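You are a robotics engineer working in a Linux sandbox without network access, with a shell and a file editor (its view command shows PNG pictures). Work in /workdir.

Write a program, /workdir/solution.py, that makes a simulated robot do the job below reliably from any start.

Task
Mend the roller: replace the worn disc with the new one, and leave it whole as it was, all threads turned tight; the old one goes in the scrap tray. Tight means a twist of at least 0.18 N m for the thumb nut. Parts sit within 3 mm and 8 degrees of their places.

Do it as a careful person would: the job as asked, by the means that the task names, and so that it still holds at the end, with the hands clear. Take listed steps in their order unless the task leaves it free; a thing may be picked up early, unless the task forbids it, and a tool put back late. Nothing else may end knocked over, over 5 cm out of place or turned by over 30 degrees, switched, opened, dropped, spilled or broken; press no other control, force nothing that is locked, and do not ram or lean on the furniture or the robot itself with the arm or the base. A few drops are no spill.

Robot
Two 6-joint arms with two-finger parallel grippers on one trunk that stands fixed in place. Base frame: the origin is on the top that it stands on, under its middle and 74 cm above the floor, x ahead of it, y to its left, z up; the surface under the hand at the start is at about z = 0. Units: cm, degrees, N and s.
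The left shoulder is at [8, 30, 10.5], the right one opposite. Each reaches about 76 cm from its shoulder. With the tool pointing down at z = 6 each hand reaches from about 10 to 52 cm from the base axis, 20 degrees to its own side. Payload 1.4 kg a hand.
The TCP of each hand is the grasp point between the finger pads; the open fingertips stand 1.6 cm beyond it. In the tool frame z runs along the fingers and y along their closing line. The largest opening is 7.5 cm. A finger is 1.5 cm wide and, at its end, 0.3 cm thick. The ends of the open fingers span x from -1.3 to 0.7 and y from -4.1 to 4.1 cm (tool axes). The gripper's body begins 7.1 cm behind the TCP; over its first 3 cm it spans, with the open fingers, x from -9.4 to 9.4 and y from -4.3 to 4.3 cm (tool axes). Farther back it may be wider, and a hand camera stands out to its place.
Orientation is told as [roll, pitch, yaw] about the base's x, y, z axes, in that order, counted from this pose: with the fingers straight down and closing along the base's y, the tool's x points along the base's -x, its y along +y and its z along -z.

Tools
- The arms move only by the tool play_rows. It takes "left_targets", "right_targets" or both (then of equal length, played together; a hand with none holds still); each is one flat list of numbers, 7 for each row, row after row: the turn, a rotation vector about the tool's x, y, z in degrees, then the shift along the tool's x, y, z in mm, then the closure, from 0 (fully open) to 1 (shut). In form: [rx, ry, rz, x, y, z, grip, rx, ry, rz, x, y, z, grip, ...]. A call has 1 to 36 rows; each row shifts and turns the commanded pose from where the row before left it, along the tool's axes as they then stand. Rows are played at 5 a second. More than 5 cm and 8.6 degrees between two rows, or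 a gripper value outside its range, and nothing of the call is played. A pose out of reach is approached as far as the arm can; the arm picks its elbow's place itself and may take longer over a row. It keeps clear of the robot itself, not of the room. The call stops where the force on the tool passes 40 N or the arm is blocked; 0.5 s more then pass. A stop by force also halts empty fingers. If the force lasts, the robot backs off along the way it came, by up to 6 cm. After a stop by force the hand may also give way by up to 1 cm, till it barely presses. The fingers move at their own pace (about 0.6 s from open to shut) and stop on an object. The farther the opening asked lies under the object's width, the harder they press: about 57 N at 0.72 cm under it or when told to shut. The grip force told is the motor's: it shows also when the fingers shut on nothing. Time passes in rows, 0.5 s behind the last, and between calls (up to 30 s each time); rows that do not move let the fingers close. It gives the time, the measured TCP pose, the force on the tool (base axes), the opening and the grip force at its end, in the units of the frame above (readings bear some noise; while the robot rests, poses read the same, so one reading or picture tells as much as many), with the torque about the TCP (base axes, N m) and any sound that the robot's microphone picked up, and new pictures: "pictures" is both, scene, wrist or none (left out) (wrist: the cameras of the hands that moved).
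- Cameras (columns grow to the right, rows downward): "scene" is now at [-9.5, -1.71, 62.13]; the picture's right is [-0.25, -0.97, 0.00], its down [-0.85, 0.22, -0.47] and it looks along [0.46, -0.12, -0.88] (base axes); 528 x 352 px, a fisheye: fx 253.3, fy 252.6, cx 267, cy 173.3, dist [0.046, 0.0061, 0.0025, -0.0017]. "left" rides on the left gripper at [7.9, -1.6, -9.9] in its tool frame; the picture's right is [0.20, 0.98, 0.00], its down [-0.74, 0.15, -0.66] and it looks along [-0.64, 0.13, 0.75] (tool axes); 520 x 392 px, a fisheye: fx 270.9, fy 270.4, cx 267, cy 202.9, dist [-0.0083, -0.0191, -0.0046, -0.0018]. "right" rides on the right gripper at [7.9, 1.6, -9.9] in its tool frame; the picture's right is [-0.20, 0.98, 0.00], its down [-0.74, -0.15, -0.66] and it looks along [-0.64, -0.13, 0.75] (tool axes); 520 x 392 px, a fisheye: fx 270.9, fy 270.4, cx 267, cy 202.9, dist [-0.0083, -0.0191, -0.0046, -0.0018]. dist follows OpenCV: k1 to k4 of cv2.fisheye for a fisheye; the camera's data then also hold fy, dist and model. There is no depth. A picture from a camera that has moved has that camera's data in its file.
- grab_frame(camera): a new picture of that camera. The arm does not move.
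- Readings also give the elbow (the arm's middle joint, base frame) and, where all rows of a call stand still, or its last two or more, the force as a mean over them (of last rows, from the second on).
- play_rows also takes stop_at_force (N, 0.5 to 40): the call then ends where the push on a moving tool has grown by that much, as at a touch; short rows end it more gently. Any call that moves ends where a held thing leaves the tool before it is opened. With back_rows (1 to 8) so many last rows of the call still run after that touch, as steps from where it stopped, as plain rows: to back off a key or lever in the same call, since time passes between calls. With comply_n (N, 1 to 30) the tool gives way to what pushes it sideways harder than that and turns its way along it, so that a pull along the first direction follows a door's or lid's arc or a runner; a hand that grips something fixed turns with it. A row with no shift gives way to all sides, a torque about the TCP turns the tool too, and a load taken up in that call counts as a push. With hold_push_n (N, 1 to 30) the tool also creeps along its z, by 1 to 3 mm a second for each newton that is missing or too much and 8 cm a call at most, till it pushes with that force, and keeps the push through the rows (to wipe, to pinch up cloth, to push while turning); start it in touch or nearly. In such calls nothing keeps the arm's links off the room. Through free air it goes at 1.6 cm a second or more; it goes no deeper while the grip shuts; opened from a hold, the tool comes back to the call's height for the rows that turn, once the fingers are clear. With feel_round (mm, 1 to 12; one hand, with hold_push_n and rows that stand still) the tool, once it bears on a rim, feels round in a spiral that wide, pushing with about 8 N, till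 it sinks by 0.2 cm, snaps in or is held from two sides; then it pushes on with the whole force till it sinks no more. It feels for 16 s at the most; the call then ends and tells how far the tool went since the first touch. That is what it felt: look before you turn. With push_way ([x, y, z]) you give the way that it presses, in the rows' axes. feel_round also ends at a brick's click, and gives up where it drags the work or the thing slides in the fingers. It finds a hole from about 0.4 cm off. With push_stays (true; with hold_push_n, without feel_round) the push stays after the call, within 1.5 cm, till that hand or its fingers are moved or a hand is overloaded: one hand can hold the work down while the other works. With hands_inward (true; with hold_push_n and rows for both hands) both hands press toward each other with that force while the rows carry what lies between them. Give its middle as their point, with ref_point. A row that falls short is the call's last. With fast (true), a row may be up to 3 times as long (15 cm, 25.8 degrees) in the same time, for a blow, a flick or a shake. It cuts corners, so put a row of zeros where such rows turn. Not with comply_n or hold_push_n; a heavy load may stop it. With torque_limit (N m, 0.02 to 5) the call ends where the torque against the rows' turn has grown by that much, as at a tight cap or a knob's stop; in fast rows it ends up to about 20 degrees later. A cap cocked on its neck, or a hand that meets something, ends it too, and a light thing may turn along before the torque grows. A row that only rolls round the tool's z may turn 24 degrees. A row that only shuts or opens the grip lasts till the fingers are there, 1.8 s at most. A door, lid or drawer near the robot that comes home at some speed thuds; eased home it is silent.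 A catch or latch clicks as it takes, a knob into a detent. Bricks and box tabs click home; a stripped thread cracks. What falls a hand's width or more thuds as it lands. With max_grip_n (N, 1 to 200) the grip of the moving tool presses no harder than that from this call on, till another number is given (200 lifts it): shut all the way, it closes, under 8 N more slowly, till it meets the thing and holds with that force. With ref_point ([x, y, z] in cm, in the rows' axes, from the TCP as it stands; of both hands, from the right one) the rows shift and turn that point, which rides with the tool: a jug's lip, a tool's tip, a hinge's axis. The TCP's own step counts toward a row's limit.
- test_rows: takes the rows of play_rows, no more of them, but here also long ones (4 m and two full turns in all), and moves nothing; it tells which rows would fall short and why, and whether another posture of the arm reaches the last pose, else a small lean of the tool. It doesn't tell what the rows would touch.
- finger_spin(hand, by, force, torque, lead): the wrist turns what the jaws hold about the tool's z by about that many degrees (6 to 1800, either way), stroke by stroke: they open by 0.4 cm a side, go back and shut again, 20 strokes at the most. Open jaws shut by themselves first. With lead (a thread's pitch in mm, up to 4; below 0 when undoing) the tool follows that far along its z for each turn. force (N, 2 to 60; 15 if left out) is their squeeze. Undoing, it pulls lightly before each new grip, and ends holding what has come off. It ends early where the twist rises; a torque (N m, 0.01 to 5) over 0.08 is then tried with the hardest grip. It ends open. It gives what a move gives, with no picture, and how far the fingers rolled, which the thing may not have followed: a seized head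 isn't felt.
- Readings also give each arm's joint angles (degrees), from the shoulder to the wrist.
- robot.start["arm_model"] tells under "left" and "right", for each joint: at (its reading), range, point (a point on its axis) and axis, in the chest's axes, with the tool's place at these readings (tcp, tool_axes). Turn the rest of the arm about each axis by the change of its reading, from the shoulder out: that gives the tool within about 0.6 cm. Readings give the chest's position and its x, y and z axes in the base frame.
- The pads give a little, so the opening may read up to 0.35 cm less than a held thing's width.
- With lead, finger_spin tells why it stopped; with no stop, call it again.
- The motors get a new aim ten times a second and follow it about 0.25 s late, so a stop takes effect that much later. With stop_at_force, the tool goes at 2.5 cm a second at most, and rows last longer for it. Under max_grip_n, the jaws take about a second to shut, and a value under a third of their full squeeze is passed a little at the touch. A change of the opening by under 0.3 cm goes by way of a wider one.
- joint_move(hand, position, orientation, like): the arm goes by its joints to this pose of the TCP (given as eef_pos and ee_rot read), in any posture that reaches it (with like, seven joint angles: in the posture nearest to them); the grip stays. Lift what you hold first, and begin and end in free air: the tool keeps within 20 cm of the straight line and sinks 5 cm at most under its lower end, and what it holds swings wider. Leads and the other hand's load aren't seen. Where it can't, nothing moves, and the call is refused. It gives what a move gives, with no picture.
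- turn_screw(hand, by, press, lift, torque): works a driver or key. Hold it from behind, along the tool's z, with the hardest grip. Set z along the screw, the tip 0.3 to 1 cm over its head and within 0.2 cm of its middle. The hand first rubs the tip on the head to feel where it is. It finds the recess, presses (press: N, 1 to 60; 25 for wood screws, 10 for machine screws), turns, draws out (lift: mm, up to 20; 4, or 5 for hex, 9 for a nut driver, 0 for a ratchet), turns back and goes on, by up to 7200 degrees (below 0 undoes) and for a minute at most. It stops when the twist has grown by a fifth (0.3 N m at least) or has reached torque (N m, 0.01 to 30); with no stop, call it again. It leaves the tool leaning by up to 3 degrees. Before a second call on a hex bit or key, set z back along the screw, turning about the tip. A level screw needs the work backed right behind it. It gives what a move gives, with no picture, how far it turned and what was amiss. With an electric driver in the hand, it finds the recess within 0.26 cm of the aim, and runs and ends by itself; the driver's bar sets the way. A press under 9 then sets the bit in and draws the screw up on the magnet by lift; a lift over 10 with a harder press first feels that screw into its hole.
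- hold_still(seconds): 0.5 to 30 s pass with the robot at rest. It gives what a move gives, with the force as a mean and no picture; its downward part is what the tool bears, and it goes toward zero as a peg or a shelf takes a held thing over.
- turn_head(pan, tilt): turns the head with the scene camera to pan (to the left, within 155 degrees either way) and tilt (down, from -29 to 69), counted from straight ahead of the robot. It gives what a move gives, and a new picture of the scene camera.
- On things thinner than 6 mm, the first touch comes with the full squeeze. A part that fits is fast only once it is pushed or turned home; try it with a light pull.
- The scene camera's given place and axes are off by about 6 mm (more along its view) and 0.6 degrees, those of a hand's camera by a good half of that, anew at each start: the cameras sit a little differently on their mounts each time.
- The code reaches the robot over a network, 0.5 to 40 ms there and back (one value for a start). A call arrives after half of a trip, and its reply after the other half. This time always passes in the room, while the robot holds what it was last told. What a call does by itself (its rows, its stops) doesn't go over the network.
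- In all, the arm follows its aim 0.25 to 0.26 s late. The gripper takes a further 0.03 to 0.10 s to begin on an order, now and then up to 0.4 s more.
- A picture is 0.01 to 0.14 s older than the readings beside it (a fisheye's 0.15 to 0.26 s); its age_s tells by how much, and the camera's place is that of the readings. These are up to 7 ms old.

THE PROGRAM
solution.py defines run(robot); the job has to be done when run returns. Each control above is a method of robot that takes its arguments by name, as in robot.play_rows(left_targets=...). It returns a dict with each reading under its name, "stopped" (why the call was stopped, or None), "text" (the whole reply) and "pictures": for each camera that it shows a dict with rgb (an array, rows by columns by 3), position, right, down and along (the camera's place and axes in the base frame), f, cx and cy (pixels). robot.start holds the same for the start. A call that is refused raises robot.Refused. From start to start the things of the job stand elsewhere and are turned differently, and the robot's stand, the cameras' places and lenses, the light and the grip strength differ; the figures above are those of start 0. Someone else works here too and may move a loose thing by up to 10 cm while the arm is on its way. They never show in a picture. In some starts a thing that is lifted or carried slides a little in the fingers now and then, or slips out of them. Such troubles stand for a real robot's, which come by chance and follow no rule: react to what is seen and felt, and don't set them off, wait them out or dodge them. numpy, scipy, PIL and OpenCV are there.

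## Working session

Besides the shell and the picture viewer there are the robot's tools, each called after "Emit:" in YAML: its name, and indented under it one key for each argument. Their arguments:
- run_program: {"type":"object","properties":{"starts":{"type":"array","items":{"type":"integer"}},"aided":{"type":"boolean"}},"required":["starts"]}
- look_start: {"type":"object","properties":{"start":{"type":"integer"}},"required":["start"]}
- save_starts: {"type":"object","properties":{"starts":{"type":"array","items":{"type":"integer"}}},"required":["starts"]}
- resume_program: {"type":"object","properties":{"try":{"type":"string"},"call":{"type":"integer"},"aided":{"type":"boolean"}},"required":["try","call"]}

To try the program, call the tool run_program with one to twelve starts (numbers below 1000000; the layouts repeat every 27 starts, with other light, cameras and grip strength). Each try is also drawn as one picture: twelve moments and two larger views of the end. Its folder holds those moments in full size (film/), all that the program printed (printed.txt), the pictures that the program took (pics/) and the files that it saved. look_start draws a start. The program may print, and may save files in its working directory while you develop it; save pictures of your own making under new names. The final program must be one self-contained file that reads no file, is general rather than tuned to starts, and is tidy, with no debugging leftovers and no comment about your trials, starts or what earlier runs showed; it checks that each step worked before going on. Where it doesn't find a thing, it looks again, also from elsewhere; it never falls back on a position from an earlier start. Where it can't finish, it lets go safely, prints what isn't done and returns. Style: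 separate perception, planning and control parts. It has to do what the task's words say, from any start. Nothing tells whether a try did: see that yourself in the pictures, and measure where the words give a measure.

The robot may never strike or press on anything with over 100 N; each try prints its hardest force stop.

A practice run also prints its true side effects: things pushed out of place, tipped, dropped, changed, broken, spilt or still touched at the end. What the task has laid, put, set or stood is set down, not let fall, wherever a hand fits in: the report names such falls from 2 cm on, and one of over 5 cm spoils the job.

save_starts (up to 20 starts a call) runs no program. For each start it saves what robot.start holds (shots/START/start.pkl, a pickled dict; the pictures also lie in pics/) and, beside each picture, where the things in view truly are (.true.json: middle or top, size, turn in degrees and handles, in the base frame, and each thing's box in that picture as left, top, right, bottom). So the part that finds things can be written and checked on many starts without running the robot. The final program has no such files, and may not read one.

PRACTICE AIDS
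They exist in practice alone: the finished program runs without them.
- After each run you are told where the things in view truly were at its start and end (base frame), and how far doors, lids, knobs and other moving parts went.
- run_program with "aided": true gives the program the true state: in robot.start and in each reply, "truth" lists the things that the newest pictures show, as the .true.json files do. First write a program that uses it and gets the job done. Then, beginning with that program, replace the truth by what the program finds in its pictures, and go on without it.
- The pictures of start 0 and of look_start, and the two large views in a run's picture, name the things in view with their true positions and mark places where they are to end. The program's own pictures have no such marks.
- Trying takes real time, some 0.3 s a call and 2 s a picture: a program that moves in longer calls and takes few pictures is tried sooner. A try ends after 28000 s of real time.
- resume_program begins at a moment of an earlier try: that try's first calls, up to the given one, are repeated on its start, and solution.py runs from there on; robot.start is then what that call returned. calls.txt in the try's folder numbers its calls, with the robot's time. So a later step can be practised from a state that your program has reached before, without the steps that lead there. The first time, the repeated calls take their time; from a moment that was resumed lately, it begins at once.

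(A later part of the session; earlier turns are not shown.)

```bash
cd /workdir/src; cat d_plan.py
```

```text
# ======================================================================================
# Planning: things and arms are strings of balls, one (x, y, z, radius) to a row
# ======================================================================================

PAD_END = np.array([0.1, 0.0, 1.42])  # middle of the fingers' end, in the tool frame
AMPLE_ROOM = 2.5
HOVER = 7.0     # height from which the hand looks before it goes down
LEAN_BACK, LEAN_AHEAD = -33, 47  # degrees that the hand can lean at the table
STROKE = 136.0  # degrees that the nut is turned with one grip
YAW_CHOICES = sorted(range(-100, 101, 10), key=abs)


def between(first, last, step, turn_step=8.0):
    """Poses along the straight way from first to last, a row apart."""
    twist = twist_between(first, last)
    count = int(np.ceil(max(length(twist[:3]) / step, length(twist[3:]) / DEG / turn_step, 1e-6)))
    return [twisted(first, twist * (i + 1) / count) for i in range(count)]


def hand_pose(point, yaw, lean):
    """Fingers ending at point and closing level, leaning forward along yaw."""
    axes = euler(0, -lean, yaw) @ TOOL_DOWN
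    return pose(point - axes @ PAD_END + UP * 0.6 * abs(np.sin(lean * DEG)), axes)


def carrying(in_hand, point, yaw):
    """The tool pose, heading along yaw, that stands a held part upright at point."""
    tool = inverse(in_hand)
    return upright(point, point[2], yaw + 90 - bearing(tool[:3, 1])) @ tool


def upright_lean(in_hand):
    """The hand's lean at which a held part is upright."""
    return np.arctan2(-in_hand[0, 2], -in_hand[2, 2]) / DEG


def setting_down(part, in_hand, spot, yaw):
    """The tool pose that stands a held part on a spot, as upright as the hand can lean."""
    tool = hand_pose(spot, yaw, np.clip(upright_lean(in_hand), LEAN_BACK, LEAN_AHEAD))
    held = tool @ in_hand
    return shifted(tool, spot + UP * part.clearance(tilt_of(held)) - part.middle(held))


def beads(radius, gap, *corners):
    """Balls strung along a line through the corners."""
    centres = np.vstack([np.linspace(first, last, int(length(np.subtract(last, first)) / gap) + 2)
                         for first, last in zip(corners, corners[1:])])
    return np.c_[centres, np.full(len(centres), radius)]


def moved(frame, *strings):
    balls = np.vstack(strings)
    return np.c_[transform(frame, balls[:, :3]), balls[:, 3]]


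def gaps(balls, others):
    return (cdist(balls[:, :3], others[:, :3]) - others[:, 3]).min(1) - balls[:, 3]


def part_balls(part):
    half = part.height / 2
    return beads(half, 9, *lathe((part.radius - 0.8 * half, half), sides=12), UP * half)


def hand_balls(opening):
    """Gripper body, camera and fingers, in the tool frame."""
    strings = [beads(2, 3, (-7.4, -4, -9), (-0.5, -5, -9), (-0.5, 5, -9), (-7.4, 4, -9),
                     (-7.4, -4, -9)), beads(2.5, 3, (7.9, -1.6, -9.9), (7.9, 1.6, -9.9))]
    finger = np.vstack([
        beads(0.4, 1.5, (0.4, 2.2, -5.5), (0.4, 0.1, 1.2), (-0.9, 0.1, 1.2), (-4.4, 0.6, -2.9),
              (-8, 1.2, -4.8)), beads(1.2, 2, (-8.5, 1.3, -6.1), (0, 1.4, -6.1))])
    return np.vstack(strings + [(finger + [0, opening / 2, 0, 0]) * [1, side, 1, 1]
                                for side in (-1, 1)])


ROLLER_BALLS = np.vstack([
    beads(2.9, 1.5, (0, 0, 0), (0, 0, 8.5)), beads(0.6, 0.6, (0, 0, 11), (0, 0, STUD_TOP - 0.5)),
    beads(1.2, 2, (0, -5.7, -0.3), (0, 5.7, -0.3)),
    beads(1.3, 1.5, (3, 3.5, 0), (3, -3.5, 0), (-3, -3.5, 0), (-3, 3.5, 0), (3, 3.5, 0))])
TRAY_BALLS = np.vstack([beads(0.5, 1.2, *box(TRAY_HALF[0] - 0.3, TRAY_HALF[1] - 0.3, z, z)[
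    [0, 2, 6, 4, 0]]) for z in (1, TRAY_RIM - 0.4)])
LEAFLET_BALLS = np.vstack([beads(1.5, 2, (1.5 + z / 2, -LEAFLET_HALF_WIDTH, z),
                                 (1.5 + z / 2, LEAFLET_HALF_WIDTH, z)) for z in range(0, 27, 2)])
TRUNK_BALLS = np.vstack([beads(5.5, 3, (0, 0, 0), (0, 0, 4)), beads(3, 3, (0, 0, 0), (-9, 0, 35))])


class Kinematics:
    """An arm as its motors read it."""

    def __init__(self, start, side):
        self.side, model = side, start["arm_model"][side]
        chest = pose(start["chest position"], np.array(start["chest axes"]).T)
        self.used = length(np.array(model["axis"])) > 0.5
        self.rest = np.array(model["at"])[self.used]
        self.low, self.high = np.array(model["range"])[self.used].T
        self.points = transform(chest, model["point"])[self.used]
        axes = np.array(model["axis"])[self.used] @ chest[:3, :3].T
        self.axes = axes / length(axes)[:, None]
        tool_axes = Rotation.from_matrix(np.array(model["tool_axes"]).T).as_matrix()
        self.tool = chest @ pose(model["tcp"], tool_axes)
        self.foot = self.points[0] * [1, 1, 0]

    def forward(self, joints):
        """The tool's pose, and each joint's axis and a point on it."""
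        motion, axes, points = np.eye(4), [], []
        for axis, point, change in zip(self.axes, self.points, joints - self.rest):
            axes.append(motion[:3, :3] @ axis)
            points.append(transform(motion, point))
            motion = turned(motion, axes[-1] * change * DEG, points[-1])
        return motion @ self.tool, np.array(axes), np.array(points)

    def solve(self, goal):
        """Joint angles for a tool pose, and the degrees left to the nearest joint limit."""
        joints, scale = self.rest.copy(), np.array([1, 1, 1, 20, 20, 20])
        swing = self.facing(goal[:3, 3]) - self.facing(self.tool[:3, 3])
        joints[0] += swing * self.axes[0, 2]
        joints[5] += (bearing(goal[:3, 1]) - bearing(self.tool[:3, 1]) - swing) * self.axes[5, 2]
        for _ in range(30):
            joints[5] = wrap(joints[5])
            tool, axes, points = self.forward(joints)
            error = twist_between(tool, goal) * scale
            if length(error) < 0.02:
                return joints, np.min([joints - self.low, self.high - joints])
            slopes = np.c_[np.cross(axes, tool[:3, 3] - points), axes] * scale
            step = np.linalg.solve(slopes @ slopes.T + np.eye(6), slopes @ error) / DEG
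            joints += step * min(1, 20 / np.abs(step).max())
        return joints, -90.0

    def facing(self, point):
        return bearing(point - self.foot)

    def balls(self, joints, hand):
        """The foot with the upper arm, the forearm with the wrist, and the hand."""
        tool, _, points = self.forward(joints)
        plate = beads(4, 3, self.foot + [0, -8, -2.5], self.foot + [0, 8, -2.5])
        return (np.vstack([plate, beads(4, 3, self.foot, points[1], points[2])]),
                beads(4.5, 4, *points[2:]), moved(tool, hand))

    def gap(self, joints, hand, obstacles):
        """How near the arm comes to the obstacles, the table or itself."""
        upper_arm, forearm, hand = self.balls(joints, hand)
        bulky = hand[hand[:, 3] > 1.1]
        return min(gaps(np.vstack([forearm, hand]), obstacles).min(), gaps(hand, upper_arm).min(),
                   (bulky[:, 2] - bulky[:, 3]).min() + 1)

    def room(self, tools, hand, obstacles):
        """The least room at some tool poses; two degrees to a joint limit count as 1 cm."""
        least = np.inf
        for tool in tools:
            joints, margin = self.solve(tool)
            least = min(least, margin / 2, self.gap(joints, hand, obstacles))
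        return least

    def route(self, start, goal, hand, obstacles):
        """Tool poses from start to goal by way of the lowest cruising height that leaves room."""
        def joints_at(tool, height):
            joints = self.solve(shifted(tool, UP * max(0, height - tool[2, 3])))[0]
            return np.clip(joints, self.low + 3, self.high - 3)

        def way(height):
            stops = [joints_at(start, 0), joints_at(start, height / 2), joints_at(start, height),
                     joints_at(goal, height), joints_at(goal, height / 2), joints_at(goal, 0)]
            path = stops[:1]
            for first, last in zip(stops, stops[1:]):
                if np.abs(last - first).max() > 0.1:
                    count = len(between(self.forward(first)[0], self.forward(last)[0], 3, 7))
                    path += list(np.linspace(first, last, count + 1)[1:])
            return path

        def spare_room(path):
            """Room is asked for the more, the farther the path is from its ends."""
            room = np.array([self.gap(joints, hand, obstacles) for joints in path])
            growth = 0.6 * np.arange(len(path)) - 0.3
            asked = np.minimum(room[0] + growth, room[-1] + growth[::-1]).clip(max=AMPLE_ROOM)
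            return (room - asked).min()

        path, spare = first_good(map(way, (0, 12, 16, 20, 23, 26, 30)), spare_room, 0)
        note('route', len(path), spare)  #DEV
        return [self.forward(joints)[0] for joints in path[1:-1]] + [goal]

    def rest_pose(self):
        """Swung out to the side, clear of the bench and of the head's view."""
        yaw = 35 * np.sign(self.foot[1])
        return hand_pose(self.foot + 23 * heading(yaw) + 14 * UP, yaw, 10)


class Bench:
    """What is known to be where, and the hand poses that follow from it."""

    def __init__(self):
        self.stand = self.tray = self.leaflet = None
        self.mounted = {part: part.seat for part in (WORN_DISC, FLANGE, NUT)}  # heights
        self.lying = {}         # poses of the parts on the table or in the tray
        self.hanging = None     # pose of a part that has fallen askew on the stud
        self.resting_arms = {}  # their balls
        self.clutter = np.zeros(TABLE.shape[:2], bool)

    def on_axis(self, height=0.0):
        return self.stand[:3, 3] + UP * height

    def on_shaft(self, height):
        return shifted(self.stand, UP * height)

    def roller_shape(self, but=None):
        """The roller as it is now, in the stand's frame."""
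        shape, top = list(STAND), DISC_SEAT
        for part, height in self.mounted.items():
            if part is not but:  # a disc has play on the shaft, so its spokes are no landmark
                shape += placed(vague(part) if part is NEW_DISC else part.shape, pose(UP * height))
                top = max(top, height + part.height)
        return shape + [(UNSURE, cylinder(0.8, top, STUD_TOP + 0.5))]

    def floor(self, point):
        """The height of what lies under a point."""
        for frame, half, height in ((self.tray, TRAY_HALF, TRAY_FLOOR),
                                    (self.stand, PLATE_HALF, PLATE_TOP)):
            if all(np.abs(transform(inverse(frame), point)[:2]) < half):
                return height
        return 0.0

    def in_tray(self, part):
        return self.floor(part.middle(self.lying[part])) == TRAY_FLOOR

    def obstacles(self, model, but=None, roller=True):
        strings = [TRUNK_BALLS]
        strings += [balls for side, balls in self.resting_arms.items() if side != model.side]
        things = [(self.tray, TRAY_BALLS), (self.leaflet, LEAFLET_BALLS)]
        things += [(frame, part_balls(part)) for part, frame in self.lying.items()
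                   if part is not but]
        if roller and self.stand is not None:
            things += [(self.stand, ROLLER_BALLS)]
            things += [(self.on_shaft(z), part_balls(part)) for part, z in self.mounted.items()]
        return np.vstack(strings + [moved(*thing) for thing in things if thing[0] is not None])

    def lean_at_roller(self, model, part):
        """The least lean that lets the hand turn as far as a part needs, and the room then."""
        height, swing = (STUD_TOP + 1, STROKE / 2) if part is NUT else (STUD_TOP + 2.2, 32)
        facing, obstacles = model.facing(self.on_axis()), self.obstacles(model, roller=False)
        return first_good(range(15, 41, 5), lambda lean: model.room(
            [hand_pose(self.on_axis(height), facing + yaw, lean) for yaw in (-swing, swing)],
            hand_balls(part.opening), obstacles), 1.5)[0]

    def lookouts(self, model):
        """Poses from which the hand camera overlooks the table."""
        for reach, swing in ((17, -10), (17, -35), (17, -70), (30, -75), (28, -25), (22, 20)):
            yaw = swing * np.sign(model.foot[1])
            view = hand_pose(model.foot + reach * heading(yaw) + 13.5 * UP, yaw, 3)
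            if model.room([view], hand_balls(7.5), self.obstacles(model)) > 1.5:
                yield view

    def side_view(self, model):
        """A pose, well clear of the roller, from which the hand camera sees it."""
        facing, obstacles = model.facing(self.on_axis()), self.obstacles(model)
        views = (hand_pose(self.on_axis(13) - back * heading(facing + yaw), facing + yaw, 25)
                 for yaw in YAW_CHOICES for back in (14, 12))
        return first_good(views, lambda view: model.room([view], hand_balls(7.5), obstacles),
                          AMPLE_ROOM)[0]

    def top_view(self, model, swing=0):
        yaw = model.facing(self.on_axis()) + swing
        return hand_pose(self.on_axis(STUD_TOP + 2.5) - 2 * heading(yaw), yaw,
                         self.lean_at_roller(model, NEW_DISC) + 3)

    def grip_on(self, part, frame, yaw, lean):
        """The tool pose that grips a part; each finger meets a disc between two spokes."""
        if not is_upright(frame):
            axes = hand_pose(UP, yaw, lean)[:3, :3]
            return pose(part.middle(frame) - axes @ (PAD_END - 0.3 * UP), axes)
        if part in (NEW_DISC, WORN_DISC):
            yaw -= wrap(yaw - bearing(frame[:3, 0]) - 10, 20)
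        return hand_pose(frame[:3, 3] + part.tip_height * UP, yaw, lean)

    def mounting_yaw(self, part, in_hand, near):
        """The nearest yaw of the hand at which the held part's bore fits the shaft."""
        frame = carrying(in_hand, self.on_axis(), near) @ in_hand
        mismatch = wrap(bearing(frame[:, 0]) - bearing(self.stand[:, 0]), 60)
        return near - mismatch if part is NEW_DISC else near

    def plan_pick(self, models, part, frame):
        """Arm, yaw and lean for a loose part, or None where no hand gets at it."""
        middle = part.middle(frame)
        low = middle[2] < DISC_SEAT
        models = sorted(models, key=lambda model: length(middle + self.on_axis() - 2 * model.foot))
        obstacles = {model: self.obstacles(model, but=part, roller=low) for model in models}

        def ways(leans):
            return [(model, model.facing(middle) + yaw, lean)
                    for model, lean in leans for yaw in YAW_CHOICES]

        def room(way):
            grip = self.grip_on(part, frame, *way[1:])
            return way[0].room([grip, shifted(grip, (HOVER if low else 3) * UP)],
                               hand_balls(part.opening), obstacles[way[0]])

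        if is_upright(frame):
            fitting = ways([(model, self.lean_at_roller(model, part)) for model in models])
        elif tilt_of(frame) > 170:
            fitting = ways([(model, lean) for lean in (LEAN_AHEAD, LEAN_BACK) for model in models])
        else:  # across its level diameter, leaning so that the hand can tip it upright
            fitting = [(model, bearing(-way * frame[:, 2]), max(way * lean, LEAN_BACK))
                       for lean in (LEAN_AHEAD, 25, 10, -5, -22) for way in (1, -1)
                       for model in models]
        best = first_good(fitting, room, 2)
        if best[1] < 0.7:
            others = ways([(model, lean) for lean in (30, 15, 40, 0, -20) for model in models])
            best = max(best, first_good(others, room, 2), key=lambda found: found[1])
        note('pick', best[0][0].side, best[0][1:], best[1])  #DEV
        return best[0] if best[1] > -0.7 else None

    def plan_parking(self, model, part, in_hand):
        """A bare spot near the roller with room all round, and the hand's yaw there."""
        obstacles = self.obstacles(model)
        bare = ring_mean(self.clutter.astype(np.float32), 0, part.radius + 3) < 0.01
        spots = TABLE[::8, ::8][bare[::8, ::8]]
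        roomy = gaps(np.c_[spots, np.full(len(spots), part.radius)], obstacles) > 4
        in_view = (spots[:, 0] > model.foot[0] + 4) & (spots[:, 0] < self.stand[0, 3] + 4)
        spots = sorted(spots[roomy & in_view], key=lambda spot: length(spot - self.on_axis()))
        yaws = (0, 30, -30) if upright_lean(in_hand) > 0 else (0, 45, -45, 80, -80)
        ways = ((spot, model.facing(spot) + yaw) for spot in spots[:80] for yaw in yaws)
        return self._roomiest(model, part, in_hand, ways, 3.5)

    def plan_scrapping(self, model, in_hand):
        """A spot on the tray's floor, and the hand's yaw there."""
        spot = self.tray[:3, 3] + TRAY_FLOOR * UP
        ways = ((spot, model.facing(spot) + yaw) for yaw in YAW_CHOICES)
        return self._roomiest(model, WORN_DISC, in_hand, ways, 1.5)

    def _roomiest(self, model, part, in_hand, ways, enough):
        obstacles, hand = self.obstacles(model), hand_balls(2 * part.radius + 1)
        way, room = first_good(ways, lambda way: model.room(
            [setting_down(part, in_hand, way[0] + lift * UP, way[1]) for lift in (0, HOVER)],
            hand, obstacles), enough)
        note('roomiest', way, room)  #DEV
        return way if room > 0 else None
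```

```bash
cd /workdir/src; cat e_arm.py; cat z_dev.py x9.py x6.py
```

```text
# ======================================================================================
# Control
# ======================================================================================

FIRM_GRIP, LIGHT_GRIP = 200, 16  # limits of the grip force, N


class Calibration:
    """Kalman filter for how far an arm and its camera truly are from their readings."""

    FOOT, OFFSET, PLAY, SAG, MOUNT = (slice(0, 3), slice(3, 9), slice(9, 15), slice(15, 18),
                                      slice(18, 24))
    SLACK = np.array([0.17, 0.08, 0.05, 0.05, 0.08, 0.08])  # degrees of play in each joint

    def __init__(self, kinematics, mount):
        self.kinematics, self.nominal_mount = kinematics, mount
        self.state = np.zeros(24)
        self.state[self.SAG] = 0.02
        self.covariance = np.diag(np.square(np.r_[
            1.2, 1.2, 0.1, 2.0, [1.3] * 5, self.SLACK, 0.01, 0.015, 0.025,
            [0.06] * 3, [0.25 * DEG] * 3]))

    def mount(self, state=None):
        """The camera in the tool frame. Seen fingertips leave it free to turn about them."""
        twist = (self.state if state is None else state)[self.MOUNT]
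        return pose(twist[:3], turn(twist[3:])) @ self.nominal_mount

    def model(self, joints, state=None):
        """The arm's true kinematics near a posture."""
        state = self.state if state is None else state
        _, axes, points = self.kinematics.forward(joints)
        levers = (np.cross(points[5] - points, -UP) * axes).sum(1)
        model = copy(self.kinematics)
        model.rest = model.rest - state[self.OFFSET] - state[self.PLAY]
        model.rest[1:4] -= state[self.SAG] * levers[1:4]
        model.points = model.points + state[self.FOOT]
        model.tool = shifted(model.tool, state[self.FOOT])
        return model

    def error(self, joints, state=None):
        """The motion that takes the tool from where it is read to where it is."""
        read, true = (model.forward(joints)[0]
                      for model in (self.kinematics, self.model(joints, state)))
        return true @ inverse(read)

    def travelled(self, degrees):
        """Joints that have moved lie anew within their play."""
        kept = np.ones(len(self.state))
        kept[self.PLAY] = np.exp(-np.abs(degrees) - 0.05)
        self.state *= kept
        self.covariance *= np.outer(kept, kept)
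        self.covariance[self.PLAY, self.PLAY] += np.diag(
            self.SLACK ** 2 * (1 - kept[self.PLAY] ** 2))

    def camera(self, reading, joints, state=None):
        return self.error(joints, state) @ reading @ self.mount(state)

    def landmark_slopes(self, reading, joints, landmark):
        """How a landmark would seem to move for a change of each state variable."""
        camera = self.camera(reading, joints)
        seeming = [camera @ inverse(self.camera(reading, joints, self.state + step)) @ landmark
                   for step in 1e-4 * np.eye(len(self.state))]
        return np.array([twist_between(landmark, frame) for frame in seeming]).T / 1e-4

    def learn(self, picture, reading, joints, shape, landmark):
        """Locate a hand camera's picture against a landmark, if that is seen well."""
        slopes = self.landmark_slopes(reading, joints, landmark)
        expected = slopes @ self.covariance @ slopes.T + spread(0.02, 0.02, 0.1, 0.1)
        fit = fit_shape([picture], shape, landmark, expected, (6, 4, 3, 2, 2))
        if fit.share < 0.6:
            start = slide_onto_colours(picture, shape, landmark, 70)
            again = fit_shape([picture], shape, landmark, expected, (14, 10, 8, 5, 3, 2, 2),
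                              start=start)
            fit = max(fit, again, key=lambda candidate: candidate.matched)
        note('register', fit.matched, fit.share, twist_between(landmark, fit.frame) / [1, 1, 1, DEG, DEG, DEG])  #DEV
        if fit.share < 0.5 or fit.matched < 60:
            return
        gain = self.covariance @ slopes.T @ np.linalg.inv(expected)
        self.state += gain @ twist_between(landmark, fit.frame)
        self.covariance -= gain @ (expected - fit.covariance) @ gain.T
        picture.camera = landmark @ inverse(fit.frame) @ picture.camera
        picture.located = True


class Arm:
    """One arm, moved in true (calibrated) poses."""

    FULL_OPENING = 7.5
    MAX_ROWS = 36

    def __init__(self, robot, side):
        self.robot, self.side = robot, side
        self.kinematics = Kinematics(robot.start, side)
        self.joints, self.closure = self.kinematics.rest, 0.0
        self.load = self.in_hand = None  # the held part, and its pose in the tool frame
        camera = Picture(robot.start["pictures"][side]).camera
        self.calibration = Calibration(self.kinematics, inverse(self.kinematics.tool) @ camera)
        self._take(robot.start)
        self.command = self.reading

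    def _take(self, reply):
        side = self.side
        self.reply = reply
        self.reading = pose(reply[side + "_eef_pos"], euler(*reply[side + "_ee_rot"]) @ TOOL_DOWN)
        joints = np.array(reply[side + "_joint angles"])[self.kinematics.used]
        self.calibration.travelled(joints - self.joints)
        self.joints, self.opening = joints, reply[side + "_width"]
        self.force = np.array(reply.get(side + "_mean force") or reply[side + "_ft_force"])
        self.torque = np.array(reply[side + "_wrist_torque"])

    @property
    def tool(self):
        return self.calibration.error(self.joints) @ self.reading

    @property
    def yaw(self):
        return bearing(self.tool[:, 1]) - 90

    @property
    def held(self):
        """The pose of the held part."""
        return self.tool @ self.in_hand

    @property
    def model(self):
        return self.calibration.model(self.joints)

    @property
    def hand(self):
        load = [moved(self.in_hand, part_balls(self.load))] if self.load else []
        return np.vstack([hand_balls(self.opening)] + load)

    def as_read(self, goal):
        """What the motors read when the tool truly is at goal."""
        return inverse(self.calibration.error(self.model.solve(goal)[0])) @ goal

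    def play(self, commands, closures=None, **options):
        """Play one row for each commanded pose; False if the robot stopped early."""
        closures = [self.closure] * len(commands) if closures is None else closures
        for first in range(0, len(commands), self.MAX_ROWS):
            rows = []
            for command, closure in list(zip(commands, closures))[first:first + self.MAX_ROWS]:
                step = inverse(self.command) @ command
                rows += [*(turn_of(step[:3, :3]) / DEG), *(10 * step[:3, 3]), closure]
                self.command, self.closure = command, closure
            targets = {self.side + "_targets": [float(value) for value in rows]}
            self._take(self.robot.play_rows(**targets, **options))
            stopped = self.reply["stopped"] or "out of reach" in self.reply["text"]
            if stopped:
                self.command = self.reading
            if self.load and self.opening < 0.5:
                part, self.load = self.load, None
                raise Slip(f"the {part.name} slipped out of the fingers")
            if stopped:
                return False
        return True

    def move(self, *goals, step=4.5, turn_step=8.4, rest=0, **options):
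        """Move through the goals in straight lines, by step cm a row."""
        commands = [self.command]
        for goal in goals:
            commands += between(commands[-1], self.as_read(goal), step, turn_step)
        return self.play(commands[1:] + commands[-1:] * rest, **options)

    def travel(self, goal, obstacles):
        if not any(self.move(*self.model.route(self.tool, goal, self.hand, obstacles))
                   for _ in range(2)):
            raise Trouble(f"the {self.side} arm was held up on its way")
        self.command = twisted(self.command, twist_between(self.command, self.reading) / 2)

    def settle(self, goal, within=0.1, tries=3):
        """Work off what joint friction leaves between the tool and its goal."""
        for _ in range(tries):
            miss = twist_between(self.tool, goal)
            if length(miss[:3]) < within:
                break
            self.play([twisted(self.command, miss * [0.8, 0.8, 0.8, 0.5, 0.5, 0.5])])

    def sink(self, goal, step, steer):
        """Go down to goal in steps; True if something bears the tool before it is there."""
        lag = 0.0
        while self.tool[2, 3] > goal[2, 3]:
            before = self.tool
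            change = twist_between(before, goal) * [0.7, 0.7, 0, 0.3, 0.3, 0.3] * steer
            self.play([shifted(twisted(self.command, change), -step * UP)])
            sunk = before[2, 3] - self.tool[2, 3]
            lag = 0.0 if sunk > 0.6 * step else lag + step - sunk
            note('sink', twist_between(goal, self.tool)[:3], lag)  #DEV
            if lag > (0.3 if self.force[2] > 3 else 0.9):
                return True
        return False

    def grasp(self, part, frame, least_width):
        """Shut the fingers on a part with the given pose; False if they do not find it."""
        self.set_opening(0, max_grip_n=FIRM_GRIP)
        if not least_width < self.opening < 2 * part.radius + 0.4:
            return False
        self.load, self.in_hand = part, inverse(self.tool) @ frame
        self.in_hand[1, 3] = 0
        return True

    def release(self):
        """Take the push off the held part, then open the fingers a little."""
        self.load = None
        self.play([self.reading] * 3, [1.0, 1.0, self.closure_for(self.opening + 1.2)])

    def rise(self, height, step=1.5):
        self.move(shifted(self.tool, height * UP), step=step)

    def closure_for(self, opening):
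        return float(np.clip(1 - opening / self.FULL_OPENING, 0, 1))

    def set_opening(self, opening, **options):
        self.play([self.command], [self.closure_for(opening)], **options)

    def _snap(self):
        self.play([self.command], pictures="wrist")
        return Picture(self.reply["pictures"][self.side])

    def look(self):
        """A picture of the hand camera, with the gripper's own parts blanked out."""
        picture = self._snap()
        picture.camera = self.calibration.mount()
        picture.cover(finger_shape(self.opening) + [(DARK, box(1.9, 7, -7.5, -7.1))], 4)
        picture.camera = self.tool @ picture.camera
        return picture

    def find_own_camera(self):
        """Learn where the camera sits on the hand from how it sees the open fingers."""
        picture = self._snap()
        picture.camera = self.calibration.mount()
        picture.cover([(DARK, box(4.5, 8, -7.5, -5.6) - [3.3, 0, 0])], 0)
        lever = np.eye(6)
        lever[:3, 3:] = np.cross(picture.camera[:3, 3], np.eye(3)).T
        covariance = lever @ spread(0.35, 0.35, 0.2, 0.2) @ lever.T
        fit = fit_shape([picture], finger_shape(self.opening), pose(), covariance,
                        (30, 30, 20, 12, 8, 5, 3, 2, 2))
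        note('fingers', self.side, fit.matched, fit.share, twist_between(pose(), fit.frame) / [1, 1, 1, DEG, DEG, DEG])  #DEV
        if fit.share > 0.6:
            self.calibration.nominal_mount = inverse(fit.frame) @ picture.camera
        return fit.share > 0.6




# ---- DEV
import pickle as _pk, traceback as _tb
np.set_printoptions(precision=2, suppress=True, linewidth=220)
_LOG = []
_NOTES = open('notes.txt', 'w')
def note(*a):
    print('[%d]' % (len(_LOG) - 1), *[('%.2f' % x if isinstance(x, (float, np.floating)) else x) for x in a], file=_NOTES, flush=True)
def _pp(T): return np.r_[T[:3, 3], Rotation.from_matrix(T[:3, :3]).as_euler('xyz', degrees=True)]
def _tp(T): return np.r_[T[:3, 3], Rotation.from_matrix(T[:3, :3] @ TOOL_DOWN).as_euler('xyz', degrees=True)]
class _Rec:
    def __init__(s, robot):
        s._r = robot; s.start = robot.start; s.Refused = robot.Refused; _LOG.append(('start', {}, robot.start)); s.last = {}
    def __getattr__(s, name):
        def call(**kw):
            r = getattr(s._r, name)(**kw); _LOG.append((name, kw, r))
            side = kw.get('hand') or ('left' if 'left_targets' in kw else 'right' if 'right_targets' in kw else None)
            extra = [l[:300] for l in r['text'].split('\n') if not l.startswith(('time', 'left_', 'right_', 'chest', 'head', 'truth', 'left joints allow', 'right joints allow', 'taken'))]
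            if side and side + '_eef_pos' in r:
                note('  .', name[:6], side[0], 't%.0f' % r['time'], r[side + '_eef_pos'], r[side + '_ee_rot'], 'F', r.get(side + '_mean force') or r[side + '_ft_force'], 'T', r[side + '_wrist_torque'], 'w', r[side + '_width'], r[side + '_grasp_force'], *extra)
            elif name != 'test_rows': note('  .', name, *extra)
            if r.get('pictures'):
                for t in r.get('truth') or []:
                    if 'centre' not in t or t['name'] == 'nylon spacer' or (t['name'] == 'disc' and t['centre'][2] in (6.0, 8.8) and t['yaw'] == -90): continue
                    v = (t['centre'], t['yaw'], t['tilt'])
                    if s.last.get(t['name']) != v: note('     TRUTH', t['name'], *v); s.last[t['name']] = v
            return r
        return call
import io as _io
_BASE = [0]
def _key(r): return (r['time'], r.get('left_eef_pos'), r.get('right_eef_pos'))
class _P(_pk.Pickler):
    def persistent_id(s, o):
        if isinstance(o, _Rec): return 'robot'
        if isinstance(o, Part): return [k for k, v in globals().items() if v is o][0]
        if isinstance(o, type) and globals().get(o.__name__) is o: return o.__name__
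def checkpoint(job, index):
    b = _io.BytesIO(); _P(b).dump(job)
    n = max(i for i, l in enumerate(_LOG) if 'time' in l[2])
    if n: _pk.dump((_key(_LOG[n][2]), _BASE[0] + n, index, b.getvalue()), open('ck_%d_call%d.pkl' % (index, _BASE[0] + n), 'wb'))
    note('CHECKPOINT', index, 'call', _BASE[0] + n)
def restore(robot):
    for f, blob in _CK.items():
        key, n, index, data = _pk.loads(bytes.fromhex(blob))
        if np.abs(np.hstack(key) - np.hstack(_key(robot.start))).max() < 0.3:
            class U(_pk.Unpickler):
                def persistent_load(s, i): return robot if i == 'robot' else globals()[i]
            _BASE[0] = n; note('RESTORED', f)
            return U(_io.BytesIO(data)).load(), index
    raise RuntimeError('no checkpoint %s' % (_key(robot.start),))
_CAMS = {}
def _cam(J, arm, p): _CAMS[len(_LOG) - 1] = dict(side=arm.side, camera=p.camera, tool=arm.tool, mount=arm.calibration.mount(), opening=arm.opening, load=arm.load and arm.load.name, held=arm.held if arm.load else None, stand=J.stand, located=p.located, mounted=[q.name for q in J.mounted])
_run = run
def run(robot):
    try: _run(_Rec(robot))
    except Exception: note(_tb.format_exc()); print(_tb.format_exc()[-600:])
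    finally: _pk.dump(_LOG, open('log.pkl', 'wb')); _pk.dump(_CAMS, open('cams.pkl', 'wb'))

# drop test over the stud
_B={'n':0};_rng=[None]
_sl=Job.sight_load
def _sl2(self,arm,view):
    if _rng[0] is None: _rng[0]=np.random.default_rng(int(abs(self.robot.start['pictures']['scene']['position'][0])*1e4)+_SEED)
    if _B['n']>0:
        _B['n']-=1
        off=heading(_rng[0].uniform(0,360))*_rng[0].uniform(0.1,0.6)
        arm.move(view);arm.settle(shifted(view,off-0.5*UP))
        note('DROP',arm.load.name,off)
        arm.play([arm.command]*3,[arm.closure_for(arm.opening+0.6)]*3)
        arm.play([arm.command],[1.0])
    return _sl(self,arm,view)
Job.sight_load=_sl2
_persist=Job.persist
def _p2(self,part,attempt):
    _B['n']=2
    return _persist(self,part,attempt)
Job.persist=_p2
_SEED=0


# drop test: the fingers are opened on the way
_play=Arm.play;_B={'n':0};_rng=[None]
def _dropping(self, commands, closures=None, **o):
    if _rng[0] is None: _rng[0]=np.random.default_rng(int(abs(self.robot.start['pictures']['scene']['position'][0])*1e4)+_SEED)
    rng=_rng[0]
    if self.load and closures is None and len(commands)>=7 and _B['n']>0 and not o and length(commands[-1][:2,3]-commands[0][:2,3])>3 and rng.random()<0.7:
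        _B['n']-=1
        k=int(rng.integers(2,len(commands)+1));c=self.closure_for(self.opening+1.0)
        note('DROP',self.load.name,commands[k-1][:3,3])
        _play(self, commands[:k]+[commands[k-1]]*2, [1.0]*(k-2)+[c]*4)
        return _play(self,[self.command],[1.0])
    return _play(self,commands,closures,**o)
Arm.play=_dropping
_persist=Job.persist
def _p2(self,part,attempt):
    _B['n']=_NDROP[part is NUT]
    return _persist(self,part,attempt)
Job.persist=_p2
_SEED=1;_NDROP=(1,1)
```

```bash
cd /workdir/src; cat -n f_job.py | sed -n 1,290p
```

```text
     1	# ======================================================================================
     2	# The job
     3	# ======================================================================================
     4	
     5	PITCH = 0.125
     6	THREAD_START = NUT_SEAT + 6 * PITCH  # where the loose nut rests on the stud
     7	HEX_SHOULDER = DISC_SEAT + 1.7       # where a disc rests that is not in line with the shaft
     8	CLEAR_OF_STUD = STUD_TOP + 1.5
     9	TIGHT = 0.18 + 0.27                  # N m: what is asked, and a margin for the wrist's friction
    10	HEAD_POSES = ((0, 60), (-25, 62), (25, 62))
    11	BRISK, GENTLE = {"fast": True, "turn_step": 18}, {"turn_step": 4.5}
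    12	ATTEMPTS = 8
    13	# Offsets at which a part is tried on the stud; the camera is least sure along its view (x).
    14	PROBES = [(x, y, 0) for x, y in ((0, 0), (0.15, 0), (-0.15, 0), (0, 0.15), (0, -0.15), (0.3, 0),
    15	                                 (-0.3, 0))]
    16	
    17	
    18	class Job:
    19	    def __init__(self, robot):
    20	        if robot.start['time'] > 0: return  #DEV
    21	        self.robot, self.bench = robot, Bench()
    22	        self.arms = {side: Arm(robot, side) for side in ("left", "right")}
    23	        self.working = None  # the one arm that is over the bench
    24	
    25	    # ---- moving about
    26	
    27	    def travel(self, arm, goal):
    28	        if self.working is not arm:
    29	            self.withdraw()
    30	            self.working = arm
    31	        arm.travel(goal, self.bench.obstacles(arm.model))
    32	
    33	    def withdraw(self):
    34	        if self.working:
    35	            self.travel(self.working, self.working.model.rest_pose())
    36	            self.working = None
    37	
    38	    def nearest_arm(self, *points):
    39	        return min(self.arms.values(),
    40	                   key=lambda arm: length(np.array(points) - arm.kinematics.foot).max())
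    41	
    42	    # ---- looking
    43	
    44	    def cover_fixtures(self, picture, own_arm=None):
    45	        """Blank out the robot, the roller and the leaflet, whose print shows the same parts."""
    46	        strings, bench = [TRUNK_BALLS], self.bench
    47	        for arm in self.arms.values():
    48	            strings += arm.model.balls(arm.joints, arm.hand)[:1 if arm is own_arm else 3]
    49	        picture.cover([(DARK, cylinder(radius, max(z - radius, 0), z + radius, 8) + [x, y, 0])
    50	                       for x, y, z, radius in np.vstack(strings)], 2)
    51	        for frame, shape in ((bench.stand, bench.roller_shape()), (bench.leaflet, LEAFLET)):
    52	            if frame is not None:
    53	                picture.cover(placed(shape, frame), 2)
    54	        if own_arm and own_arm.load:
    55	            picture.cover(placed(vague(own_arm.load), own_arm.held), 4)
    56	        return picture
    57	
    58	    def head_pictures(self):
    59	        for pan, tilt in HEAD_POSES:
    60	            self.withdraw()
    61	            reply = self.robot.turn_head(pan=pan, tilt=tilt)
    62	            yield self.cover_fixtures(Picture(reply["pictures"]["scene"]))
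    63	
    64	    def look(self, arm, unsure=None):
    65	        """A hand camera's picture, located against the stand where that is in view."""
    66	        picture, bench = arm.look(), self.bench
    67	        shape = bench.roller_shape(but=unsure)
    68	        if unsure:
    69	            shape += [(UNSURE, cylinder(unsure.radius + 0.2, unsure.seat, STUD_TOP + 1.3))]
    70	        if arm.load:
    71	            shape += placed(vague(arm.load), inverse(bench.stand) @ arm.held)
    72	        arm.calibration.learn(picture, arm.reading, arm.joints, shape, bench.stand)
    73	        _cam(bench, arm, picture)  #DEV
    74	        return picture
    75	
    76	    def look_at_table(self, arm):
    77	        return self.cover_fixtures(self.look(arm), arm)
    78	
    79	    def overviews(self):
    80	        """Pictures of the table from ever other places."""
    81	        yield from self.head_pictures()
    82	        for arm in self.arms.values():
    83	            for lookout in self.bench.lookouts(arm.model):
    84	                self.travel(arm, lookout)
    85	                yield self.look_at_table(arm)
    86	
    87	    def survey(self):
    88	        """Draw the arms aside and find the things with the head's camera."""
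    89	        bench = self.bench
    90	        for arm in self.arms.values():
    91	            x, y, _ = arm.tool[:3, 3]
    92	            arm.move(pose([min(x, arm.kinematics.foot[0] + 21), y, 14], TOOL_DOWN), step=3)
    93	            arm.travel(arm.model.rest_pose(), TRUNK_BALLS)
    94	            balls = np.vstack(arm.model.balls(arm.joints, arm.hand))
    95	            bench.resting_arms[arm.side] = balls + [0, 0, 0, AMPLE_ROOM]
    96	        for picture in self.head_pictures():
    97	            if bench.stand is None:
    98	                bench.stand = find_stand(picture, bench.roller_shape())
    99	            if bench.leaflet is None:
   100	                bench.leaflet = find_leaflet(self.cover_fixtures(picture))
   101	            if bench.tray is None:
   102	                bench.tray = find_tray(self.cover_fixtures(picture))
   103	            if bench.stand is not None and bench.tray is not None:
   104	                bench.clutter = clutter_view(picture)
   105	                self.spot(picture, NEW_DISC, WORK_AREA)
   106	                return
   107	        raise Trouble("the roller or the scrap tray was not found")
   108	
   109	    def calibrate(self, arm):
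   110	        """Locate the arm's camera on its hand, and the hand against the roller."""
   111	        bench = self.bench
   112	        for lookout in bench.lookouts(arm.model):
   113	            self.travel(arm, lookout)
   114	            if arm.find_own_camera():
   115	                break
   116	        for lift in (0, 2, 4):
   117	            self.travel(arm, shifted(bench.side_view(arm.model), lift * UP))
   118	            if self.look(arm).located:
   119	                break
   120	        else:
   121	            raise Trouble(f"the {arm.side} hand's camera does not make out the roller")
   122	        for swing in (35, -35, 0):
   123	            self.travel(arm, bench.top_view(arm.model, swing))
   124	            self.look(arm)
   125	
   126	    def prepare(self):
   127	        self.survey()
   128	        first_needed = self.nearest_arm(self.bench.on_axis())
   129	        for arm in sorted(self.arms.values(), key=lambda arm: arm is first_needed):
   130	            self.calibrate(arm)
   131	        if NEW_DISC not in self.bench.lying:
   132	            next(self.search(NEW_DISC))
   133	
   134	    def spot(self, picture, part, region):
   135	        """Note the place where a picture seems to show a part."""
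   136	        patch = spot_part(picture, part, region)
   137	        if patch is not None:
   138	            self.bench.lying[part] = upright(patch, self.bench.floor(patch))
   139	        return patch is not None
   140	
   141	    def search(self, part):
   142	        """Look from ever other places; each step notes a new place where the part may be."""
   143	        region = WORK_AREA.copy()
   144	        for picture in self.overviews():
   145	            if self.spot(picture, part, region):
   146	                region &= length(TABLE - self.bench.lying[part][:3, 3]) > 2 * part.radius
   147	                yield
   148	        raise Trouble(f"the {part.name} was not found within reach")
   149	
   150	    def sight(self, arm, part):
   151	        """Look for a lying part with the hand camera; how far off it was, or None if not seen."""
   152	        expected = self.bench.lying[part]
   153	        frame = find_part(self.look_at_table(arm), part, expected, self.bench.floor)
   154	        if frame is None:
   155	            return None
   156	        self.bench.lying[part] = frame
   157	        return length((frame - expected)[:2, 3]) + 2 * length((frame - expected)[:3, 2])
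   158	
   159	    def sight_on_shaft(self, arm, part):
   160	        """Note whether a part is on the shaft and how high; True if it is on its seat."""
   161	        bench = self.bench
   162	        heights = {NUT: (NUT_SEAT, (NUT_SEAT + THREAD_START) / 2, THREAD_START),
   163	                   NEW_DISC: (DISC_SEAT, HEX_SHOULDER)}.get(part, (part.seat,))
   164	        pictures = []
   165	        for swing in (0, 40, -40):
   166	            self.travel(arm, bench.top_view(arm.model, swing))
   167	            pictures.append(self.look(arm, unsure=part))
   168	            for height in heights:
   169	                fit = fit_part(pictures[-1], part, bench.on_shaft(height), (0.05, 0.3, 0.5),
   170	                               placed(bench.roller_shape(but=part), bench.stand))
   171	                if fit and abs(fit.frame[2, 3] - height) < 0.35:
   172	                    seated = abs(fit.frame[2, 3] - part.seat) < 0.25
   173	                    bench.mounted[part] = part.seat if seated else fit.frame[2, 3]
   174	                    return seated
   175	        bench.mounted.pop(part, None)
   176	        bench.hanging = find_hanging(pictures, part, bench.on_axis(STUD_TOP))
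   177	        return False
   178	
   179	    def sight_load(self, arm, view):
   180	        """Measure how the held part sits in the fingers; False if it is not made out."""
   181	        arm.move(view)
   182	        picture, roller = self.look(arm), placed(self.bench.roller_shape(), self.bench.stand)
   183	        fit = fit_part(picture, arm.load, arm.held, (0.1, 0.1, 0.5), roller)
   184	        if not fit or length(fit.frame[:3, 3] - arm.held[:3, 3]) > 0.3:
   185	            fit = fit_part(picture, arm.load, arm.held, (0.5, 0.5, 6), roller)
   186	        if fit:
   187	            arm.in_hand = inverse(arm.tool) @ fit.frame
   188	        note('held', _pp(arm.held), 'off axis', transform(inverse(self.bench.stand), arm.held[:3, 3]))  #DEV
   189	        return bool(fit)
   190	
   191	    # ---- taking hold
   192	
   193	    def take(self, part):
   194	        """Get a part into a hand from wherever it is; the arm that then holds it."""
   195	        bench = self.bench
   196	        if self.working and self.working.load is part:
   197	            return self.working
   198	        if bench.hanging is not None:
   199	            return self.unhook(part)
   200	        if part not in bench.mounted:
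   201	            return self.pick_up(part)
   202	        also = [bench.tray[:3, 3]] if part is WORN_DISC else []
   203	        arm = self.nearest_arm(bench.on_axis(), *also)
   204	        if part is NUT:
   205	            self.unscrew(arm)
   206	        else:
   207	            self.pull_off(arm, part, bench.on_shaft(bench.mounted[part]),
   208	                          arm.model.facing(bench.on_axis()), bench.lean_at_roller(arm.model, part))
   209	        return arm
   210	
   211	    def plan_pick(self, part, frame):
   212	        """The arm that gets at a loose part, if any, and its hand's yaw and lean."""
   213	        plan = self.bench.plan_pick([arm.model for arm in self.arms.values()], part, frame)
   214	        return (self.arms[plan[0].side], plan[1:]) if plan else (None, None)
   215	
   216	    def unhook(self, part):
   217	        frame, self.bench.hanging = self.bench.hanging, None
   218	        arm, way = self.plan_pick(part, frame)
   219	        if arm is None:
   220	            raise Trouble(f"the {part.name} hangs on the stud, and no hand gets at it")
   221	        self.pull_off(arm, part, frame, *way)
   222	        return arm
   223	
   224	    def pick_up(self, part):
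   225	        bench, search = self.bench, self.search(part)
   226	        for _ in range(2 * ATTEMPTS):
   227	            if part not in bench.lying:
   228	                next(search)
   229	            arm, way = self.plan_pick(part, bench.lying[part])
   230	            if arm is None:
   231	                del bench.lying[part]
   232	                continue
   233	            arm.set_opening(part.opening)
   234	            if (self.close_in(arm, part, way)
   235	                    and arm.grasp(part, bench.lying[part], part.height - 0.4)):
   236	                del bench.lying[part]
   237	                arm.rise(HOVER)
   238	                return arm
   239	            arm.set_opening(part.opening)
   240	            arm.rise(max(0, HOVER + 2 - arm.tool[2, 3]))
   241	        raise Trouble(f"the {part.name} could not be picked up")
   242	
   243	    def close_in(self, arm, part, way):
   244	        """Bring the fingers round a lying part, looking on the way; False if it was moved."""
   245	        def grip(lift):
   246	            return shifted(self.bench.grip_on(part, self.bench.lying[part], *way), lift * UP)
   247	
   248	        self.travel(arm, grip(HOVER))
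   249	        miss = self.sight(arm, part)
   250	        if miss is None:
   251	            del self.bench.lying[part]
   252	        if miss is None or miss > 2:
   253	            return False
   254	        for lift in (part.height + 1, 0.3):
   255	            arm.move(grip(lift + 2), grip(lift), step=1.5)
   256	            if (self.sight(arm, part) or 0) > 0.8:
   257	                return False
   258	        arm.settle(grip(0))
   259	        return True
   260	
   261	    def reach_over_shaft(self, arm, part, grip, lift):
   262	        arm.set_opening(part.opening)
   263	        self.travel(arm, shifted(grip, lift * UP))
   264	        self.look(arm)
   265	        arm.move(shifted(grip, 0.2 * UP), step=1)
   266	        self.bench.mounted.pop(part, None)
   267	
   268	    def pull_off(self, arm, part, frame, yaw, lean):
   269	        grip, lift = self.bench.grip_on(part, frame, yaw, lean), CLEAR_OF_STUD - part.bottom(frame)
   270	        self.reach_over_shaft(arm, part, grip, lift)
   271	        arm.settle(grip)
   272	        if not arm.grasp(part, frame, 2 * part.radius - 0.6):
   273	            raise Slip(f"the fingers did not find the {part.name} on the shaft")
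   274	        arm.move(shifted(grip, lift * UP), step=0.5)
   275	
   276	    # ---- putting down
   277	
   278	    def stand_on(self, arm, spot, yaw):
   279	        """Lower the held part until it stands, and let go."""
   280	        part = arm.load
   281	        goal = setting_down(part, arm.in_hand, spot, yaw)
   282	        arm.move(shifted(goal, 4 * UP), shifted(goal, 0.6 * UP), step=1.5)
   283	        if not arm.sink(shifted(goal, -2.5 * UP), 0.3, steer=False):
   284	            raise Trouble(f"nothing bears the {part.name} where it was to be set down")
   285	        self.bench.lying[part] = goal @ arm.in_hand
   286	        arm.release()
   287	        arm.rise(HOVER)
   288	
   289	    def park(self, arm):
   290	        bench = self.bench
```

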